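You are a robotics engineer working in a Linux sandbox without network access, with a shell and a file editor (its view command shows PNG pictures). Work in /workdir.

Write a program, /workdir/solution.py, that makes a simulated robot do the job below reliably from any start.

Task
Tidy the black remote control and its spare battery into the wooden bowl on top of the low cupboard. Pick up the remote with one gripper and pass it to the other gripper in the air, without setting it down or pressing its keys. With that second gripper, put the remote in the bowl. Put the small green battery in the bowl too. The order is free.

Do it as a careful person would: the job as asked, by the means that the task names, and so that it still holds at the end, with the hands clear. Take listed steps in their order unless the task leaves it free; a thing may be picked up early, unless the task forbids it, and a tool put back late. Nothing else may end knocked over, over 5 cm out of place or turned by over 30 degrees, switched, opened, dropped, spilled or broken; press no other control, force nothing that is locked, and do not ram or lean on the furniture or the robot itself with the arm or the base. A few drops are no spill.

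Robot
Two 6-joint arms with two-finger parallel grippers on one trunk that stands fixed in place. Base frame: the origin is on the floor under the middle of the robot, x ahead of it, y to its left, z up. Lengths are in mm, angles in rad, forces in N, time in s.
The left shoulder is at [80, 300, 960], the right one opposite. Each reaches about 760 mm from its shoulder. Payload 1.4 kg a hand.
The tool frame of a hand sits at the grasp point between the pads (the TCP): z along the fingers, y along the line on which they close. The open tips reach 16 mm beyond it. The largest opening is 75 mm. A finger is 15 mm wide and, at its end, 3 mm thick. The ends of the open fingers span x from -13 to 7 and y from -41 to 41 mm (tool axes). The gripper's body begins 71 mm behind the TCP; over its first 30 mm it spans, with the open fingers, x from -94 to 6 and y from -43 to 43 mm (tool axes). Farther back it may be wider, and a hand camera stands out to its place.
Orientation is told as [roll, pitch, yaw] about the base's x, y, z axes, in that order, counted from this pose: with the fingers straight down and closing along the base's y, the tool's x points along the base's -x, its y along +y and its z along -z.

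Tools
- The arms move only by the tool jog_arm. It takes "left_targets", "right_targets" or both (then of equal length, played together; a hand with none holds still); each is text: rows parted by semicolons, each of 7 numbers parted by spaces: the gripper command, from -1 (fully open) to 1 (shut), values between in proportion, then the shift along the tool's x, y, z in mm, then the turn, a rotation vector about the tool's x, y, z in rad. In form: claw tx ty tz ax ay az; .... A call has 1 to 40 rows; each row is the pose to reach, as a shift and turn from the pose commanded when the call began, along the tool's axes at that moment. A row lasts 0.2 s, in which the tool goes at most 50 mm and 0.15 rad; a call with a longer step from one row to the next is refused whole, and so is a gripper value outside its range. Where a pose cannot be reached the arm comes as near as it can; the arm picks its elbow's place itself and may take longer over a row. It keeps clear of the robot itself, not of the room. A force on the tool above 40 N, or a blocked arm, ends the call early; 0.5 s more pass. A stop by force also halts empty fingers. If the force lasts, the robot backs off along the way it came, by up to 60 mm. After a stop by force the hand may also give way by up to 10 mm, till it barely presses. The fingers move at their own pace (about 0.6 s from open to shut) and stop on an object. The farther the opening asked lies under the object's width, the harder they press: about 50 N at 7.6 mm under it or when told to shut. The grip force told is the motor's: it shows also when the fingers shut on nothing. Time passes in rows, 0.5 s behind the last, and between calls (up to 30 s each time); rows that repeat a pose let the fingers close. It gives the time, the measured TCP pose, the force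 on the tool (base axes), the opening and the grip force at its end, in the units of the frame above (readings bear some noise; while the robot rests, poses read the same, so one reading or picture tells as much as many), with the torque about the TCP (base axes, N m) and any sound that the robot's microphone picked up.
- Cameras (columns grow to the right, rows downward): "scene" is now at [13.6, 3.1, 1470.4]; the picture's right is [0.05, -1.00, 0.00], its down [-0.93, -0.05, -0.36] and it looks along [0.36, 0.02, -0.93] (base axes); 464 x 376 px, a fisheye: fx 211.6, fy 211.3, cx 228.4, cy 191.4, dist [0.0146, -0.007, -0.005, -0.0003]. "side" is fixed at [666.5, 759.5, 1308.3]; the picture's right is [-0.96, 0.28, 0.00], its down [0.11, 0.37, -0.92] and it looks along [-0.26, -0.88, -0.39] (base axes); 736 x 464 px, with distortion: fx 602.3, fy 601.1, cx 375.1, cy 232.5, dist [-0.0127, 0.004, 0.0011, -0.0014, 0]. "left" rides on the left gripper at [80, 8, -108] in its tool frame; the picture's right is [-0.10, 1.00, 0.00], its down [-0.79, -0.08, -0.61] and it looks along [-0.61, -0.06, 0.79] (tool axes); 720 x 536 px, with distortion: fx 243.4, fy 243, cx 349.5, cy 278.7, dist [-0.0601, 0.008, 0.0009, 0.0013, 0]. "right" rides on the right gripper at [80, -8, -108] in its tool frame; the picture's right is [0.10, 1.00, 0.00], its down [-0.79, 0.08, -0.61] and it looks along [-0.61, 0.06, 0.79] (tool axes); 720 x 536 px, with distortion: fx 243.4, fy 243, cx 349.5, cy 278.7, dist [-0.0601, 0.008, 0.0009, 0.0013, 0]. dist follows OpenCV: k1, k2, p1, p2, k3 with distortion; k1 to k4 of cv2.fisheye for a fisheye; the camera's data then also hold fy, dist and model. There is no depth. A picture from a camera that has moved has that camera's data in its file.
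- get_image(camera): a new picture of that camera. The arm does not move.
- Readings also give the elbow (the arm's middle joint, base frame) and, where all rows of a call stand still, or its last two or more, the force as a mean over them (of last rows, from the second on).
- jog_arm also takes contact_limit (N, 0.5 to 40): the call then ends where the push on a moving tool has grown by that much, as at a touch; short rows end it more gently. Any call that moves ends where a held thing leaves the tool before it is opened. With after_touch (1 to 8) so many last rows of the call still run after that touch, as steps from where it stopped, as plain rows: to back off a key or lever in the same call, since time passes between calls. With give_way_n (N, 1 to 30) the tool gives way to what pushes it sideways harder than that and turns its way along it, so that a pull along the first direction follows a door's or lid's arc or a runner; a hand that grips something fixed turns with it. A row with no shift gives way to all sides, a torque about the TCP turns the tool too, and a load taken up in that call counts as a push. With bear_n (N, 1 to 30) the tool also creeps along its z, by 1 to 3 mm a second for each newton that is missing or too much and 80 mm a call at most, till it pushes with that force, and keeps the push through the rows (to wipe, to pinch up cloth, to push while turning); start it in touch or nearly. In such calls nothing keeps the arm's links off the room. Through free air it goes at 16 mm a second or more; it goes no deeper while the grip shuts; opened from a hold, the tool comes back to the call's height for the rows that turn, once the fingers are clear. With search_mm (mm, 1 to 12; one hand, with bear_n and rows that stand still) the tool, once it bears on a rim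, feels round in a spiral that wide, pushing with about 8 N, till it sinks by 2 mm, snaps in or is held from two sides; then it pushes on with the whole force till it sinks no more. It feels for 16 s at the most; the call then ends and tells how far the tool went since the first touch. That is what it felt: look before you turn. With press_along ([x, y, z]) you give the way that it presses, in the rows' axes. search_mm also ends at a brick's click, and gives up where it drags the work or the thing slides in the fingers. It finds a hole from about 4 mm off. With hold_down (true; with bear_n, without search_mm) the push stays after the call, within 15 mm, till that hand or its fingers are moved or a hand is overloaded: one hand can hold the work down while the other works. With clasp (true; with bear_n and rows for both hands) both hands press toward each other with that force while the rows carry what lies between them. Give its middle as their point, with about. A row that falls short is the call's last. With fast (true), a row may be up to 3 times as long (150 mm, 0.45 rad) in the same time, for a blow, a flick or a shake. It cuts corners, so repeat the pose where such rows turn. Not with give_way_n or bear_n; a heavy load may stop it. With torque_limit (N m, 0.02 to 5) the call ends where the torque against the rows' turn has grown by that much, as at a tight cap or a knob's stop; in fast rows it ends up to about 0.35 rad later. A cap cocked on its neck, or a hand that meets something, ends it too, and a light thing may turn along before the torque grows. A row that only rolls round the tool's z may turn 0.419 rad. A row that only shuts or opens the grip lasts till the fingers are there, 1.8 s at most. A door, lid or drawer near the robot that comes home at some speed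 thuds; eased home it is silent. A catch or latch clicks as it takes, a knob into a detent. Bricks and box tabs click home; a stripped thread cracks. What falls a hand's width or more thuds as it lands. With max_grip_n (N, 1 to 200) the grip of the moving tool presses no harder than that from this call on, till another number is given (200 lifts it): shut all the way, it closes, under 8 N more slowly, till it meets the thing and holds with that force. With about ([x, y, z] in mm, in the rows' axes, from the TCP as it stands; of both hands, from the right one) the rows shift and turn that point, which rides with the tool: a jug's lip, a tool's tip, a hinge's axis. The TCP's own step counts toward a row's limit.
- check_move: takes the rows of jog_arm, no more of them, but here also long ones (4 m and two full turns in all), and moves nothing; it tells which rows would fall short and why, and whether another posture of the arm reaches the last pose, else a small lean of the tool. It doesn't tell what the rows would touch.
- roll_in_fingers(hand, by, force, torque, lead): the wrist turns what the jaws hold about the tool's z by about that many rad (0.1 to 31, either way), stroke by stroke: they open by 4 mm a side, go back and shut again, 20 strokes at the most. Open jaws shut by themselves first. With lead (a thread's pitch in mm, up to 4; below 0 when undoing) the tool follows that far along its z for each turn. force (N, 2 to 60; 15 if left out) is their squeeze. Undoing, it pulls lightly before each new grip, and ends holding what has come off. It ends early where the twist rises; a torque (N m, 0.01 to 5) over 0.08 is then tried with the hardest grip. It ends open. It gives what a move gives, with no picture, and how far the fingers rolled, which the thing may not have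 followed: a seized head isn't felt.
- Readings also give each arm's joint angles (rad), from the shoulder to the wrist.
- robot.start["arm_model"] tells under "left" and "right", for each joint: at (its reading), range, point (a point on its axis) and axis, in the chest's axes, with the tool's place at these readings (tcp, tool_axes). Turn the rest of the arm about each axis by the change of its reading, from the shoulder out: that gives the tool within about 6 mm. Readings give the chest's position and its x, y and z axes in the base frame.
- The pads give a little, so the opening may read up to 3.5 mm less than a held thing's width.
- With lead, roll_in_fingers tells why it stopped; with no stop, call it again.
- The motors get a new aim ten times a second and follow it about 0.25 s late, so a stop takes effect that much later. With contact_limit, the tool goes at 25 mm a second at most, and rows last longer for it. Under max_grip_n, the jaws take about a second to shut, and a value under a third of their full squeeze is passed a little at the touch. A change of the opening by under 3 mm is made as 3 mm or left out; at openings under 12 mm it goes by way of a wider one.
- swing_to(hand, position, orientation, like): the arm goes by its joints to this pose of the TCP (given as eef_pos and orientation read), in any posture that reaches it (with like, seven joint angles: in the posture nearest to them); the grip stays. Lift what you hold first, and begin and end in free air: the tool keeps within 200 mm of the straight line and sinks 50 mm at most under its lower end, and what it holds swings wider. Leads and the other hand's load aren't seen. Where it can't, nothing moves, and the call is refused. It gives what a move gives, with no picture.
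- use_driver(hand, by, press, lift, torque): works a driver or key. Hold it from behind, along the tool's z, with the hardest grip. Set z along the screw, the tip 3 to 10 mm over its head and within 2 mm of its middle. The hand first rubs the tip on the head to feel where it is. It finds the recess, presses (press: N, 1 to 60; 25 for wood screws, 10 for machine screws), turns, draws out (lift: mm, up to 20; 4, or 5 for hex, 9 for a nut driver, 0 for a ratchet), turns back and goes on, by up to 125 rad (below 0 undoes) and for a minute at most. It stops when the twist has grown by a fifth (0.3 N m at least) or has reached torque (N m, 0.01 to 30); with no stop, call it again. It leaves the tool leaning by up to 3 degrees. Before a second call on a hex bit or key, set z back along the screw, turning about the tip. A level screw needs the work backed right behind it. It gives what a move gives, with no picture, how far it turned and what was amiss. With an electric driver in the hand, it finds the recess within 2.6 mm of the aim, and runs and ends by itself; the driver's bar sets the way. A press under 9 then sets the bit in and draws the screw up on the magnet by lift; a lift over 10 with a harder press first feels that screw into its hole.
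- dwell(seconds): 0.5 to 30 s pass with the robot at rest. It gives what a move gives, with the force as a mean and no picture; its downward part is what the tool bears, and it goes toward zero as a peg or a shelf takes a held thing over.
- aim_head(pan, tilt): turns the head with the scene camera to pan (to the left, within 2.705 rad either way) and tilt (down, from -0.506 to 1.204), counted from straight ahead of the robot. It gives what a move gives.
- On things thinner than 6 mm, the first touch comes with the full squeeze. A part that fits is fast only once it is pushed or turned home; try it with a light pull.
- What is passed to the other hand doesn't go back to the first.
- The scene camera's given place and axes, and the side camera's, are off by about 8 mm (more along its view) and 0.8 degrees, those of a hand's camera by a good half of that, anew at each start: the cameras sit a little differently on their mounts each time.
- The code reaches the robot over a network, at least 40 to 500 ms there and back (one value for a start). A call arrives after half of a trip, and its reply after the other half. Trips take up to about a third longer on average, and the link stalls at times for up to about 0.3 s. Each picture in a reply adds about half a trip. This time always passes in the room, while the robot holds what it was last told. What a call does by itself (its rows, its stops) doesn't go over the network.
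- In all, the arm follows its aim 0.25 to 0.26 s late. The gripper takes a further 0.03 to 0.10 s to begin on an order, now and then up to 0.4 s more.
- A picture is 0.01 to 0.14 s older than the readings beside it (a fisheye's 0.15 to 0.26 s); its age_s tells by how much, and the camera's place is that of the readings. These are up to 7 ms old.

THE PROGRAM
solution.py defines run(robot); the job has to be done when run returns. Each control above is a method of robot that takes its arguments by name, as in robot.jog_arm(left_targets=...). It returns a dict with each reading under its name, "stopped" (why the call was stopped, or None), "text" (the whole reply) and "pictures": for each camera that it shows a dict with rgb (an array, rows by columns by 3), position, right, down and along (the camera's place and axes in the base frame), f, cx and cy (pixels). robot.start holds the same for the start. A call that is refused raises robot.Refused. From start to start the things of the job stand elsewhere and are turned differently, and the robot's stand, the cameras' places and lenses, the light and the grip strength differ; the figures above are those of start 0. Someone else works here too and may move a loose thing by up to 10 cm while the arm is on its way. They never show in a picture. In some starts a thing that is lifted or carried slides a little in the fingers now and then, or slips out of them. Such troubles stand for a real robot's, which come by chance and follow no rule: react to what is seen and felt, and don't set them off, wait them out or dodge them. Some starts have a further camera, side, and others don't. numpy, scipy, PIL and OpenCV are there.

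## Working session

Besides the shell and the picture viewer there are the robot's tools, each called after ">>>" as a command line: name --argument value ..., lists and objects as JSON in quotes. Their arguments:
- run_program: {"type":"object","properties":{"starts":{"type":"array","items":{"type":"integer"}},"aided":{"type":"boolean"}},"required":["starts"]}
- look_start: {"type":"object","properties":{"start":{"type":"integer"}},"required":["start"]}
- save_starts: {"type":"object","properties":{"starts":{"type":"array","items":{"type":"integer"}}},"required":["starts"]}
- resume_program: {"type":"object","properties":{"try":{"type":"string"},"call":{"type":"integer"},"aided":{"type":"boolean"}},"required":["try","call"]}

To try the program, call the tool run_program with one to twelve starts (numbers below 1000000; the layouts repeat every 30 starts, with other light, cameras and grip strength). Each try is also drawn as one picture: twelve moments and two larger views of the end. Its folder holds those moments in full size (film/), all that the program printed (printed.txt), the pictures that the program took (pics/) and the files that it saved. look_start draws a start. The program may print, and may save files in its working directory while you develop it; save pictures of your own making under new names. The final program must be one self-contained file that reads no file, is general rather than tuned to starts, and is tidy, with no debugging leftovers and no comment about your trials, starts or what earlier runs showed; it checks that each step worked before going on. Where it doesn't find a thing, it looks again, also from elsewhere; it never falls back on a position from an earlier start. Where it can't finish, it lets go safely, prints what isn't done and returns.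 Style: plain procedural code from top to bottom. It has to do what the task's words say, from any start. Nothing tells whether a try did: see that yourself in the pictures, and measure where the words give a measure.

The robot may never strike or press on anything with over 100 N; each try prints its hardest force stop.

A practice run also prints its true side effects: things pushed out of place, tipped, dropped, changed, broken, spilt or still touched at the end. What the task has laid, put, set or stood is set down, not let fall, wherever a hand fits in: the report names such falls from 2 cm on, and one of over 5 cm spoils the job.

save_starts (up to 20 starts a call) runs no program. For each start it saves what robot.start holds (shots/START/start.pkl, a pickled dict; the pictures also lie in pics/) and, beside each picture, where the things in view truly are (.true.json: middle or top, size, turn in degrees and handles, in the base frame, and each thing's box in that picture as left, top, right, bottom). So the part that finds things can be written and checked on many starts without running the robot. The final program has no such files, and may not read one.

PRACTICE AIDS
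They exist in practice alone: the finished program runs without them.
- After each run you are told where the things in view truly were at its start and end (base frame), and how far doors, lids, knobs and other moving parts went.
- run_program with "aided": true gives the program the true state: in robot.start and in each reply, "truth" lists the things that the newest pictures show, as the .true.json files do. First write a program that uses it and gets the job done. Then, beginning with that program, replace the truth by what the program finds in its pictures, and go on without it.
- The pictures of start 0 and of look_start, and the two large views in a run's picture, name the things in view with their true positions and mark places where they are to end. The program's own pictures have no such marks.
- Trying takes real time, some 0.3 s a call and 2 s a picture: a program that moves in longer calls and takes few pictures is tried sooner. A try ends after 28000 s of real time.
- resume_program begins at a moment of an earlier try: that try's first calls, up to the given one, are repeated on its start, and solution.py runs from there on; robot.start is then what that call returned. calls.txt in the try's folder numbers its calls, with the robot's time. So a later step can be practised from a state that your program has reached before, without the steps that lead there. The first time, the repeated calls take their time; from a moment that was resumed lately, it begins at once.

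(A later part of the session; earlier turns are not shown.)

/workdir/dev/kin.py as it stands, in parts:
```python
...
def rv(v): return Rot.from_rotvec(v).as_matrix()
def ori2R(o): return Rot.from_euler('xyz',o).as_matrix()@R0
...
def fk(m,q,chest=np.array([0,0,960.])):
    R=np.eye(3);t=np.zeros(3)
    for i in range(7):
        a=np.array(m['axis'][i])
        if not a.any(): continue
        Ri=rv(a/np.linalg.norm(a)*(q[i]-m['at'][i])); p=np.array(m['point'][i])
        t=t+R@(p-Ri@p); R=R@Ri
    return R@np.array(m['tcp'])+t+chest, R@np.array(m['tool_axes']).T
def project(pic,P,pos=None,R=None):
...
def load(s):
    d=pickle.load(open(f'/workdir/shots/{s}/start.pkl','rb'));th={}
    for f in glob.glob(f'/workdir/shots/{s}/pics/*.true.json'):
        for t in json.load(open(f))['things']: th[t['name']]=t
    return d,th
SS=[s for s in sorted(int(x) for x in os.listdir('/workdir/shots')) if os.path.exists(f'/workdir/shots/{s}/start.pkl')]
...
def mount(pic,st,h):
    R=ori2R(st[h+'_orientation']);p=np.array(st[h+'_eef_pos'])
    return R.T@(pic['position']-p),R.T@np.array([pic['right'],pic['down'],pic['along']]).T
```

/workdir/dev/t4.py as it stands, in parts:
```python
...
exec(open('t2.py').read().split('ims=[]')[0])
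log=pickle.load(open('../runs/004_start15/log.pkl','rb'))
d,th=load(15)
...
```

```bash
cd /workdir/dev; cat > t7.py <<'E'
from kin import *
def view(s,h,k=3.2,half=100,off=(0,0),what='hand'):
    d,th=load(s);pic=d['pictures']['side'];R=ori2R(d[h+'_orientation']);p=np.array(d[h+'_eef_pos'])
    sy=1 if h=='left' else -1
    L=[]
    if what=='hand':
        for s_ in(-1,1):
            L.append([(6,s_*37.5,16),(6,s_*44,-12),(6,s_*60,-51),(6,s_*60,-66),(-95,s_*60,-66),(-95,s_*60,-58),(-55,s_*55,-45),(0,s_*37.5,16),(6,s_*37.5,16)])
        L.append([(6,-43,-71),(6,43,-71),(-94,43,-71),(-94,-43,-71),(6,-43,-71)])
        c,M=mount(d['pictures'][h],d,h)
        for a,b in((0,0),(1,1)):
            L.append([c+M@[x*12,y*12,-24*a] for x,y in((-1,-1),(1,-1),(1,1),(-1,1),(-1,-1))])
        for z in(-85,-140,-200): L.append([(-44+29*np.cos(a),29*np.sin(a),z) for a in np.linspace(0,6.28,16)])
        L=[[p+R@np.array(q) for q in l] for l in L]; ctr=p+R@[-20,0,-80]
    else:
        b=np.array(th['wooden salad bowl']['centre']);ctr=b
        for r,z in((45,800),(48,810),(72,825),(91,845),(102,870),(109,900),(109,910)):
            L.append([(b[0]+r*np.cos(a),b[1]+r*np.sin(a),z) for a in np.linspace(0,6.28,40)])
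    u0=project(pic,ctr)[0].astype(int)-half
    im=cv2.copyMakeBorder(pic['rgb'][:,:,::-1],200,200,200,200,0)[u0[1]+200:u0[1]+200+2*half,u0[0]+200:u0[0]+200+2*half]
    k=600/(2*half)
    im=cv2.resize((255*(im/255.)**0.55).astype(np.uint8),None,fx=k,fy=k,interpolation=cv2.INTER_CUBIC)
    for l in L: cv2.polylines(im,[np.round((project(pic,np.array(l))+off-u0+.5)*k-.5).astype(np.int32)],False,(0,255,0) if what=='hand' else (255,0,255),1)
    return im
ims=[view(9,'right',half=130),view(13,'right',half=110),view(3,'left',half=130),view(9,'right',half=60,what='b'),view(19,'right',half=100,what='b'),view(16,'right',half=75,what='b')]
cv2.imwrite('a.png',np.vstack([np.hstack(ims[:3]),np.hstack(ims[3:])]))
E
python3 t7.py
```

```text
(no output)
```

View /workdir/dev/a.png

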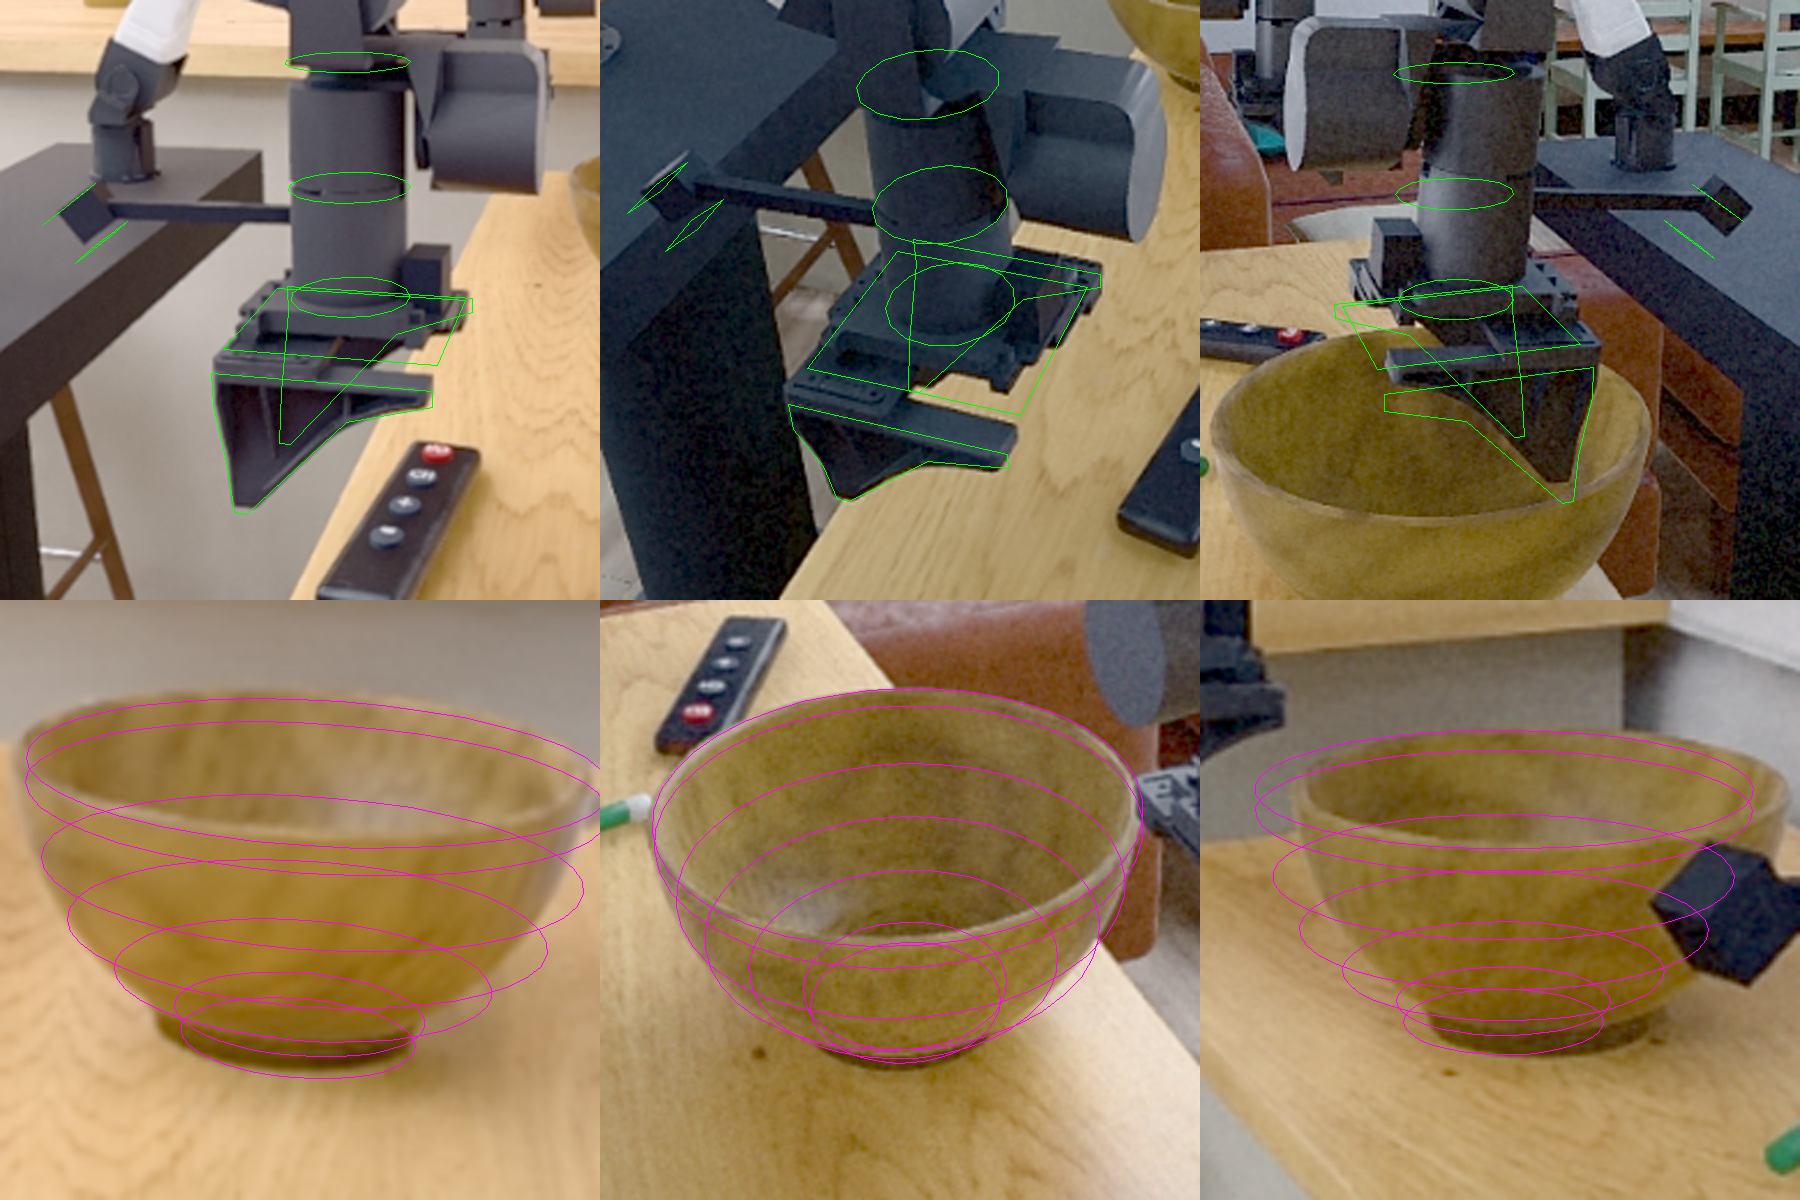

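```bash
cd /workdir/dev; cat > t8.py <<'E'
from kin import *
from scipy.ndimage import map_coordinates, gaussian_filter
from scipy.optimize import least_squares
np.set_printoptions(precision=2,suppress=True,linewidth=150)
log=pickle.load(open('../runs/004_start15/log.pkl','rb'))
MM={'left':[],'right':[]}
for l in log:
    if l[0]=='pic' and l[1] in MM:
        c,M=mount(l[2]['pictures'][l[1]],l[3],l[1]); MM[l[1]].append((c,M)); print(l[1],c,M.T.ravel().round(4).tolist())
NOM={h:(np.median([m[0] for m in MM[h]],0),Rot.from_matrix([m[1] for m in MM[h]]).mean().as_matrix()) for h in MM}
def outline(m,gap):
    # m: tipx, tipy, kink y,z, shoulder y,z, rear tip x, rear y0, rear y1
    P=[];T=[]
    for s in(-1,1):
        o=gap/2
        tip=np.array([6,s*(o+m[0]),16]);k=np.array([6,s*(o+m[1]),m[2]]);sh=np.array([6,s*(o+m[3]),-50])
        r0=np.array([-4,s*(o+m[4]),10]);r1=np.array([-35,s*(o+m[5]),-23])
        for a,b,ts,sg in((tip,k,np.linspace(.1,.9,6),1),(k,sh,np.linspace(.1,.9,10),1),(r0,r1,np.linspace(.1,1,10),-1)):
            for t in ts: P.append(a+t*(b-a));T.append((b-a)/np.linalg.norm(b-a)*s*sg)
        P.append([6,s*(o+m[0]/2),16]);T.append([0,1,0])
    return np.array(P),np.array(T)
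def curve(pic,h,x,m,gap):
    c,M=NOM[h];P,T=outline(m,gap)
    c=c+x[:3];M=rv(np.radians(x[3:]))@M
    u=project(pic,P,c,M);t=project(pic,P+0.5*T,c,M)-u;t/=np.linalg.norm(t,axis=1)[:,None]
    return u,np.c_[t[:,1],-t[:,0]]
def edges(F,u,n,reach):
    s=np.arange(-reach-1,reach+1.01,.5);Q=u[:,None]+s[None,:,None]*n[:,None]
    v=map_coordinates(F,[Q[...,1],Q[...,0]],order=1,mode='nearest');g=v[:,4:]-v[:,:-4];s=s[2:-2]
    i=np.clip(g.argmax(1),1,len(s)-2);r=np.arange(len(u));a,b,c=g[r,i-1],g[r,i],g[r,i+1]
    return u+n*(s[i]+.5*np.clip(.5*(a-c)/np.minimum(a-2*b+c,-1e-6),-1,1))[:,None],b
m=np.array([2,6.5,-12,22.5,0,1.5])
D=[]
for s in SS:
    d,th=load(s)
    for h in('left','right'):
        pic=d['pictures'][h];F=gaussian_filter(np.sqrt(pic['rgb'][:,:,0].astype(float)),.7)
        c,M=NOM[h];P,T=outline(m,75);u,n=curve(pic,h,np.zeros(6),m,75)
        g=np.arange(-12,12.1,1.5);G=np.stack(np.meshgrid(g,g,g),-1).reshape(-1,3)
        U=project(pic,(P[None]-G[:,None]).reshape(-1,3),c,M).reshape(len(G),-1,2)
        f=lambda Q:map_coordinates(F,[Q[...,1],Q[...,0]],order=1,mode='nearest')
        sc=np.clip(f(U+2.5*n)-f(U-2.5*n),-1,2.5).mean(1)
        D.append([s,h,pic,F,np.r_[G[sc.argmax()],0,0,0],sc.max()])
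for it in range(6):
    E=[]
    for e in D:
        s,h,pic,F,x,_=e
        for reach in(4,2):
            u,n=curve(pic,h,x,m,75);q,w=edges(F,u,n,reach);w=np.clip(w/1.5,0,1)
            r=least_squares(lambda x:np.r_[w*((curve(pic,h,x,m,75)[0]-q)*n).sum(1)/.7,x[:3]/6,x[3:]/.35],x,loss='soft_l1');x=r.x
        e[4]=x;E.append((q,n,w,np.sqrt(np.mean(r.fun[:-6]**2))*.7))
    m=least_squares(lambda m:np.concatenate([w*((curve(e[2],e[1],e[4],m,75)[0]-q)*n).sum(1)/.7 for e,(q,n,w,_) in zip(D,E)]),m,loss='soft_l1').x
    X=np.array([e[4] for e in D]);print(m,X[::2].mean(0),X[1::2].mean(0),X.std(0),np.mean([e[3] for e in E]))
for e,f in list(zip(D,E))[:16]: print(e[0],e[1],e[4],round(e[5],2),round(f[3],2))
E
python3 t8.py
```

```text
right [  79.82   -8.18 -108.  ] [0.0977, 0.9952, 0.0011, -0.7868, 0.078, -0.6122, -0.6095, 0.059, 0.7906]
right [  79.85   -8.15 -108.02] [0.0983, 0.9952, 0.0012, -0.7872, 0.0784, -0.6118, -0.6088, 0.0592, 0.7911]
right [  79.76   -8.38 -108.04] [0.0978, 0.9952, 0.0001, -0.7868, 0.0773, -0.6124, -0.6095, 0.0598, 0.7906]
right [  79.35   -7.7  -108.14] [0.0981, 0.9952, -0.0013, -0.7874, 0.0769, -0.6116, -0.6086, 0.061, 0.7912]
right [  79.09   -8.15 -108.1 ] [0.0991, 0.9951, 0.0002, -0.7866, 0.0786, -0.6125, -0.6095, 0.0606, 0.7905]
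right [  79.75   -8.49 -108.08] [0.0989, 0.9951, -0.0004, -0.786, 0.0779, -0.6133, -0.6103, 0.061, 0.7898]
right [  79.86   -8.63 -108.23] [0.0989, 0.9951, -0.0004, -0.7863, 0.0779, -0.6129, -0.6099, 0.0609, 0.7902]
left [  79.82    8.45 -106.77] [-0.097, 0.9953, 0.0004, -0.7869, -0.0764, -0.6122, -0.6093, -0.0598, 0.7906]
left [  79.72    8.37 -106.36] [-0.0972, 0.9953, -0.0004, -0.7873, -0.0771, -0.6119, -0.609, -0.0593, 0.791]
[  1.83   7.83 -15.7   22.57  -0.24   1.55] [ 1.11 -0.63 -4.72  0.01 -0.59 -0.02] [ 1.75 -0.36 -4.56 -0.11 -0.54  0.08] [4.08 3.06 4.58 0.24 0.28 0.13] 0.3885127028396206
[  1.87   8.12 -16.37  22.51  -0.25   1.51] [ 0.76 -0.59 -4.9   0.01 -0.38 -0.  ] [ 1.46 -0.38 -4.73 -0.11 -0.36  0.07] [4.07 3.05 4.59 0.25 0.25 0.12] 0.26807488988695133
[  1.93   8.15 -16.33  22.45  -0.25   1.48] [ 0.49 -0.59 -5.04  0.01 -0.21  0.  ] [ 1.19 -0.39 -4.86 -0.11 -0.2   0.06] [4.06 3.06 4.58 0.24 0.21 0.12] 0.273412634404142
[  1.98   8.16 -16.28  22.41  -0.26   1.46] [ 0.33 -0.59 -5.1   0.01 -0.11  0.  ] [ 1.03 -0.39 -4.92 -0.1  -0.1   0.05] [4.06 3.05 4.58 0.24 0.19 0.11] 0.27721295235190613
[  2.02   8.16 -16.23  22.39  -0.27   1.44] [ 0.22 -0.6  -5.12  0.   -0.04  0.  ] [ 0.92 -0.38 -4.94 -0.1  -0.04  0.05] [4.05 3.05 4.58 0.24 0.19 0.11] 0.28203328730294897
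[  2.04   8.15 -16.17  22.38  -0.28   1.43] [ 0.15 -0.61 -5.11  0.   -0.01 -0.  ] [ 0.85 -0.38 -4.92 -0.1   0.    0.06] [4.05 3.05 4.58 0.24 0.18 0.12] 0.2828920457346007
0 left [-0.35 -6.3  -6.1   0.13 -0.   -0.03] 2.46 0.37
0 right [ 4.26 -4.91 -3.98  0.21  0.2  -0.04] 2.49 0.22
1 left [ 2.8   1.3  -6.53  0.1  -0.3  -0.05] 2.5 0.31
1 right [ 3.53  0.35 -7.16 -0.07  0.03  0.06] 2.44 0.21
2 left [-1.   -7.77 -5.   -0.04  0.11  0.09] 2.5 0.2
2 right [-0.99  4.26  0.43 -0.08 -0.34  0.01] 1.89 0.3
3 left [-7.06 -1.13  0.92 -0.21 -0.17  0.13] 2.19 0.23
3 right [-0.44  1.5  -1.95  0.11 -0.01 -0.09] 2.45 0.23
5 left [-6.64 -0.39  0.29  0.07  0.07 -0.07] 2.44 0.2
5 right [ 5.82 -2.64 -9.47  0.23  0.02 -0.13] 2.26 0.21
6 left [-3.63 -2.    0.07  0.5  -0.13 -0.07] 2.49 0.45
6 right [  3.76  -3.64 -12.94  -0.02   0.02   0.06] 2.24 0.58
7 left [ 1.25  5.54 -3.99  0.38 -0.05 -0.17] 2.35 0.39
7 right [ 1.34 -2.01 -2.52  0.07 -0.27 -0.02] 2.25 0.31
8 left [ 0.61 -4.73 -6.78  0.21  0.2  -0.07] 2.48 0.23
8 right [ 3.48 -2.41 -7.86 -0.06 -0.4   0.02] 2.39 0.25
```

```bash
cd /workdir/dev; cat > t9.py <<'E'
src=open('t8.py').read()
exec(src[:src.index('for it in range(6)')].replace("; print(l[1],c,M.T.ravel().round(4).tolist())",""))
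from scipy.sparse import lil_matrix
def outline(m,gap):
    P=[];T=[]
    for s in(-1,1):
        o=gap/2
        tip=np.array([m[7],s*(o+m[0]),m[6]]);k=np.array([m[8],s*(o+m[1]),m[2]]);sh=np.array([m[9],s*(o+m[3]),-50])
        r0=np.array([m[10],s*(o+m[4]),10]);r1=np.array([m[11],s*(o+m[5]),-23])
        for a,b,ts,sg in((tip,k,np.linspace(.1,.9,6),1),(k,sh,np.linspace(.1,.9,10),1),(r0,r1,np.linspace(.1,1,10),-1)):
            for t in ts: P.append(a+t*(b-a));T.append((b-a)/np.linalg.norm(b-a)*s*sg)
        P.append([m[7],s*(o+m[0]/2),m[6]]);T.append([0,1,0])
    return np.array(P),np.array(T)
m0=np.array([2,8.15,-16,22.4,-.3,1.4,16,6,6,6,-4,-35]);m=m0.copy()
O=[(i,e[1],e[2],e[3],75.) for i,e in enumerate(D)]
for l in log:
    if l[0]=='pic' and l[1] in MM:
        h=l[1];i=[k for k,e in enumerate(D) if e[0]==15 and e[1]==h][0];pic=l[2]['pictures'][h]
        O.append((i,h,pic,gaussian_filter(np.sqrt(pic['rgb'][:,:,0].astype(float)),.7),l[3][h+'_finger_gap']))
X=np.array([e[4] for e in D]);rear=np.tile(np.r_[np.zeros(16),np.ones(10),0],2)>0
for reach in(4,3,2,2):
    E=[]
    for i,h,pic,F,gap in O:
        u,n=curve(pic,h,X[i],m,gap);q,w=edges(F,u,n,reach);w=np.clip(w/1.5,0,1)
        if gap<10:w[rear]=0
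        if gap<70:w*=3
        E.append((q,n,w))
    def res(v):
        m=v[:12];X=v[12:].reshape(-1,6)
        return np.concatenate([w*((curve(o[2],o[1],X[o[0]],m,o[4])[0]-q)*n).sum(1)/.4 for o,(q,n,w) in zip(O,E)]+[(X/[4,4,4,.3,.3,.3]).ravel(),(m-m0)/10])
    S=lil_matrix((len(O)*54+X.size+12,12+X.size),dtype=int)
    for k,o in enumerate(O): S[k*54:k*54+54,:12]=1;S[k*54:k*54+54,12+6*o[0]:18+6*o[0]]=1
    for k in range(X.size): S[len(O)*54+k,12+k]=1
    for k in range(12): S[len(O)*54+X.size+k,k]=1
    r=least_squares(res,np.r_[m,X.ravel()],jac_sparsity=S,loss='soft_l1',x_scale='jac',max_nfev=25,tr_options=dict(atol=1e-10,btol=1e-10,maxiter=2000));m=r.x[:12];X=r.x[12:].reshape(-1,6)
    print(m,X[::2].mean(0),X[1::2].mean(0),X.std(0),r.cost)
for e,x in zip(D,X):
    if e[0]==15:print(e[1],x)
print(np.abs(X).max(0))
for k in range(60,len(O)):print(O[k][1],O[k][4],np.sqrt(np.mean(r.fun[k*54:k*54+54]**2))*.4)
E
time python3 t9.py
```

```text
[  1.89   6.79 -15.8   20.92  -0.62   0.84  11.77   6.75   7.18   7.47  -6.72 -36.05] [-1.05 -0.86 -1.13 -0.1  -0.05  0.05] [-0.21  0.07 -0.97  0.05 -0.1   0.06] [3.95 3.02 4.51 0.22 0.16 0.14] 1074.6330891846683
[  1.7    6.22 -14.03  21.13  -0.72   0.76  12.69   7.98   8.28   8.46  -6.9  -36.02] [-0.48 -1.04  0.35 -0.13  0.02 -0.  ] [ 0.29  0.31  0.52  0.07 -0.01  0.14] [3.94 2.92 4.46 0.27 0.22 0.22] 794.5215112199514
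[  1.67   6.24 -14.4   20.96  -0.81   0.73  12.26   8.01   8.26   8.45  -6.47 -35.48] [-0.48 -1.02 -0.06 -0.13  0.02  0.  ] [ 0.28  0.3   0.2   0.07 -0.02  0.13] [3.95 2.92 4.48 0.26 0.22 0.21] 707.8546977891069
[  1.67   6.23 -14.36  20.97  -0.81   0.7   12.3    8.02   8.26   8.46  -6.39 -35.46] [-0.49 -1.   -0.02 -0.12  0.02  0.01] [ 0.28  0.31  0.23  0.07 -0.02  0.14] [3.95 2.91 4.47 0.27 0.22 0.22] 705.9457732901767
left [-3.44 -5.52  4.41 -0.43  0.11  0.2 ]
right [-1.11  1.89  5.02  0.05 -0.11  0.38]
[11.84  7.85 10.65  0.69  0.53  0.87]
right 75.0 0.3357494598945314
right 38.1 1.8928914538752644
right 0.0 0.4381904482516304
right 75.0 0.23785052301798792
right 75.0 0.23889022191319415
right 75.0 0.22126313680736948
right 75.0 0.18507434019590352
left 75.0 0.42839033027473
left 0.0 0.3895640129130399
real	0m26.410s
user	0m28.109s
sys	0m0.304s
```

```bash
mkdir -p /workdir/src; cd /workdir/src; cat > 1_model.py <<'E'
"""Tidy the remote control and its spare battery into the wooden bowl.

The battery goes in first. Then the hand far from the bowl picks up the remote by one end
and passes it to the other hand, which lays it in the bowl. The head camera finds the things
roughly; every grip and every setting down is aimed with the camera of the hand that does it.

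Lengths are in mm. A pose is a 4 x 4 matrix. A thing's x runs along its length, its z is up.
"""
from functools import lru_cache
from itertools import combinations, product
from types import SimpleNamespace

import cv2
import numpy as np
from scipy.ndimage import distance_transform_edt, map_coordinates
from scipy.optimize import least_squares
from scipy.spatial import ConvexHull, cKDTree
from scipy.spatial.transform import Rotation

DEG = np.pi / 180
HANDS = ("left", "right")

# The cupboard and the things.
TOP = 800.0
AREA = (250.0, 880.0, -520.0, 760.0)
LENGTH = {"remote": 180.0, "battery": 50.0}
WIDTH = {"remote": 48.0, "battery": 14.0}
HEIGHT = {"remote": 18.0, "battery": 14.0}
REST_Z = {"remote": TOP + 9, "battery": TOP + 7, "bowl": TOP + 110}
# The bowl's profile as radius and height; its origin is the middle of the rim.
BOWL_OUTSIDE = np.array([(50, -110), (52, -100), (70, -85), (87, -65), (101, -40), (108, -12), (109, -2)], float)
BOWL_INSIDE = np.array([(0, -99), (33, -98), (50, -91), (65, -79), (81, -61), (94, -39), (101, -12), (102, 0)], float)

# The arms: shoulder, links, joint limits and the lag that friction leaves in each joint.
SIDE = {"left": 1.0, "right": -1.0}
SHOULDER = {hand: np.array([60.0, 300.0 * SIDE[hand], 960.0]) for hand in HANDS}
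SHOULDER_OUT, UPPER_ARM, FOREARM, ELBOW_KINK, WRIST = 20.0, 264.0, 252.24, 0.2402, 74.0
WRIST_TO_TCP = np.array([44.0, 0.0, 166.3])
JOINT_LOW = np.array([-2.58, -1.53, 0.04, -1.53, 0.04, -2.05])
JOINT_HIGH = np.array([3.01, 2.05, 3.05, 1.53, 3.10, 2.05])
FRICTION_LAG = np.array([0.004, 0.011, 0.010, 0.007, 0.005, 0.006])
OPEN = 75.0
PINCH = np.array([1.0, 0.0, 10.0])


class Setback(Exception):
    """A step did not work; the job goes on from a fresh look."""


# ---------------------------------------------------------------- geometry

def turn(x=0.0, y=0.0, z=0.0):
    return Rotation.from_rotvec([x, y, z]).as_matrix()


def turn_of(rotation):
    return Rotation.from_matrix(rotation).as_rotvec()


def pose_of(position=(0, 0, 0), rotation=np.eye(3)):
    pose = np.eye(4)
    pose[:3, :3], pose[:3, 3] = rotation, position
    return pose


def inverse(pose):
    return pose_of(-pose[:3, :3].T @ pose[:3, 3], pose[:3, :3].T)


def placed(pose, points):
    return np.asarray(points, float) @ pose[:3, :3].T + pose[:3, 3]


def shifted(pose, by):
    return pose_of(pose[:3, 3] + by, pose[:3, :3])


def turned(pose, rotation, about):
    return pose_of(about + rotation @ (pose[:3, 3] - about), rotation @ pose[:3, :3])


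def backed_off(tool, distance):
    return shifted(tool, -distance * tool[:3, 2])


def apart(a, b):
    """The distance and the angle between two poses."""
    return np.linalg.norm(a[:3, 3] - b[:3, 3]), np.linalg.norm(turn_of(a[:3, :3].T @ b[:3, :3]))


def unit(vectors):
    return vectors / np.linalg.norm(vectors, axis=-1, keepdims=True)


def attitude(yaw=0.0, tilt=0.0, roll=0.0):
    """Tool axes with the fingers down; tilt swings them towards the yaw direction, camera low."""
    return turn(z=yaw) @ turn(x=roll) @ turn(y=-tilt) @ np.diag([-1.0, 1.0, -1.0])


def box(xs, ys, zs):
    return np.array(list(product(xs, ys, zs)), float)


def ring(radius, count):
    angles = np.arange(count) * 2 * np.pi / count
    return radius * np.c_[np.cos(angles), np.sin(angles)]


def filled(parts, spacing):
    """Points spread through convex parts that are given by their corners."""
    points = np.vstack([np.linspace(a, b, 2 + int(np.linalg.norm(b - a) / spacing))
                        for part in parts for a, b in combinations(part, 2)])
    points = np.vstack([*parts, points])
    return points[np.unique(np.round(points / spacing), axis=0, return_index=True)[1]]


CORNERS = {
    "remote": np.vstack([box((-90, 90), (-20, 20), (-6, 6)), box((-86, 86), (-24, 24), (-6, 6)),
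                         box((-86, 86), (-21, 21), (-9, 9))]),
    "battery": np.array([(x, y, z) for x in (-25, 25) for y, z in ring(7, 16)]),
    "bowl": np.array([(x, y, z) for radius, z in BOWL_OUTSIDE for x, y in ring(radius, 48)]),
}
BODY = {name: filled([box((-LENGTH[name] / 2, LENGTH[name] / 2), (-WIDTH[name] / 2, WIDTH[name] / 2),
                          (-HEIGHT[name] / 2, HEIGHT[name] / 2))], 10) for name in LENGTH}


def hand_parts(gap):
    """The fingers, their heels, the body and the wrist as convex parts, in the tool's axes."""
    parts = []
    for side in (-1, 1):
        inner, tip, outer = side * gap / 2, side * (gap / 2 + 3), side * (gap / 2 + 22)
        parts.append(np.vstack([box((-3, 8), (inner, tip), (15,)), box((-57, 8), (inner, outer), (-48, -70))]))
        parts.append(box((-95, -57), (inner, outer), (-56, -70)))
    return parts + [box((-94, 8), (-43, 43), (-66, -101)), box((-74, -14), (-29, 29), (-101, -200))]


@lru_cache(maxsize=None)
def hand_cloud(gap):
    camera = [box((79, 100), (-17, 17), (-110, -130)), box((-14, 80), (0,), (-120,))]
    return filled(hand_parts(gap) + camera, 12)


def bowl_distances(profile, hollow):
    """A table, by radius and height, of the distance to the bowl from within it or from outside."""
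    radius, height = np.meshgrid(np.arange(300.0), np.arange(-150.0, 200.0), indexing="ij")
    within = radius < np.interp(height, profile[:, 1], profile[:, 0])
    free = (within if hollow else ~within) | (height > 0)
    return distance_transform_edt(free) - distance_transform_edt(~free)


BOWL_DISTANCE = {True: bowl_distances(BOWL_INSIDE, True), False: bowl_distances(BOWL_OUTSIDE, False)}


def bowl_clearance(points, middle, hollow=False):
    offset = points - middle
    place = [np.hypot(offset[..., 0], offset[..., 1]), offset[..., 2] + 150]
    return map_coordinates(BOWL_DISTANCE[hollow], place, order=1, mode="nearest").min(axis=-1)


def thing_clearance(points, name, pose):
    half = np.array([LENGTH[name], WIDTH[name], HEIGHT[name] + 6]) / 2
    beyond = np.abs(placed(inverse(pose), points)) - half
    return (np.linalg.norm(np.maximum(beyond, 0), axis=1) + np.minimum(beyond.max(axis=1), 0)).min()


# ---------------------------------------------------------------- kinematics

def tool_at(hand, joints):
    swing, shoulder, elbow, pitch, yaw, roll = joints
    plane = turn(z=-SIDE[hand] * swing)
    bend, down = shoulder + elbow - ELBOW_KINK, shoulder + elbow + pitch - np.pi / 2
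    out = SHOULDER_OUT + UPPER_ARM * np.sin(shoulder) + FOREARM * np.sin(bend) + WRIST * np.cos(down)
    up = UPPER_ARM * np.cos(shoulder) + FOREARM * np.cos(bend) - WRIST * np.sin(down)
    axes = (plane @ turn(y=down) @ turn(z=SIDE[hand] * (np.pi / 2 - yaw)) @ turn(y=np.pi / 2)
            @ turn(z=-SIDE[hand] * roll))
    return pose_of(SHOULDER[hand] + plane @ [out, 0, up] + axes @ WRIST_TO_TCP, axes)


def joints_for(hand, tool):
    """The joint angles for a tool pose, and the spare reach in mm (negative: out of reach)."""
    wrist = tool[:3, 3] - tool[:3, :3] @ WRIST_TO_TCP - SHOULDER[hand]
    swing = np.arctan2(wrist[1], wrist[0])
    x, _, z = (turn(z=-swing) @ tool[:3, :3]).T
    down = np.arctan2(-z[2], z[0])
    level = np.array([-np.sin(down), 0, -np.cos(down)])
    roll = np.arctan2(level @ np.cross(x, z), level @ x)
    out = np.hypot(wrist[0], wrist[1]) - SHOULDER_OUT - WRIST * np.cos(down)
    up = wrist[2] + WRIST * np.sin(down)
    span = np.hypot(out, up)
    bend = np.arccos(np.clip((span ** 2 - UPPER_ARM ** 2 - FOREARM ** 2) / (2 * UPPER_ARM * FOREARM), -1, 1))
    shoulder = np.arctan2(out, up) - np.arctan2(FOREARM * np.sin(bend), UPPER_ARM + FOREARM * np.cos(bend))
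    elbow = bend + ELBOW_KINK
    joints = np.array([-SIDE[hand] * swing, shoulder, elbow, down + np.pi / 2 - shoulder - elbow,
                       np.pi / 2 - SIDE[hand] * np.arcsin(np.clip(z[1], -1, 1)), -SIDE[hand] * roll])
    to_limit = min((joints - JOINT_LOW).min(), (JOINT_HIGH - joints).min())
    return joints, min(UPPER_ARM + FOREARM - span, 130 * to_limit)


def spare_reach(hand, tool):
    return joints_for(hand, tool)[1]


def outward(hand, position):
    return unit((position - SHOULDER[hand]) * [1, 1, 0])


def bearing(hand, position):
    x, y, _ = outward(hand, position)
    return np.arctan2(y, x)


def raised(hand, tool, rise):
    """The pose that much higher, tipped outwards and then drawn in as far as the reach demands."""
    tool = shifted(tool, [0, 0, rise])
    out = outward(hand, tool[:3, 3])
    for _ in range(60):
        if spare_reach(hand, tool) >= 7:
            break
        if tool[:3, 2] @ out < 0.5:
            tool = turned(tool, turn(*(1.5 * DEG * np.cross(out, [0, 0, 1]))), tool[:3, 3])
        else:
            tool = shifted(tool, -5 * out)
    return tool

E
cd ../dev; cat > t10.py <<'E'
import kin,time
t=time.time();exec(open('../src/1_model.py').read());print(time.time()-t)
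np.set_printoptions(precision=3,suppress=True,linewidth=150)
d,th=kin.load(0)
for h in HANDS:
    m=d['arm_model'][h]
    for q in([0.3,0.4,0,1.5,0.8,1.2,0.7],[-0.5,0.8,0,1.0,1.0,2.0,-1.7]):
        p,R=kin.fk(m,q);q=np.delete(q,2);print(apart(tool_at(h,q),pose_of(p,R)),joints_for(h,pose_of(p,R)))
print(len(hand_cloud(75)),{k:len(v) for k,v in BODY.items()})
E
python3 t10.py
```

```text
0.0936589241027832
(np.float64(122.2868124653618), np.float64(0.741697641220001)) (array([0.3  , 0.4  , 1.5  , 0.8  , 1.942, 0.7  ]), np.float64(94.87566960685638))
(np.float64(143.06177160435936), np.float64(0.8583776046584026)) (array([-0.5  ,  0.8  ,  1.   ,  1.   ,  1.142, -1.7  ]), np.float64(36.80124298579369))
(np.float64(122.24246370728248), np.float64(0.7415254020717496)) (array([0.3  , 0.4  , 1.5  , 0.8  , 1.941, 0.7  ]), np.float64(94.90056898750838))
(np.float64(143.17182957434716), np.float64(0.8585197248414406)) (array([-0.5  ,  0.8  ,  1.   ,  1.   ,  1.142, -1.7  ]), np.float64(36.79076606882768))
494 {'remote': 169, 'battery': 45}
```

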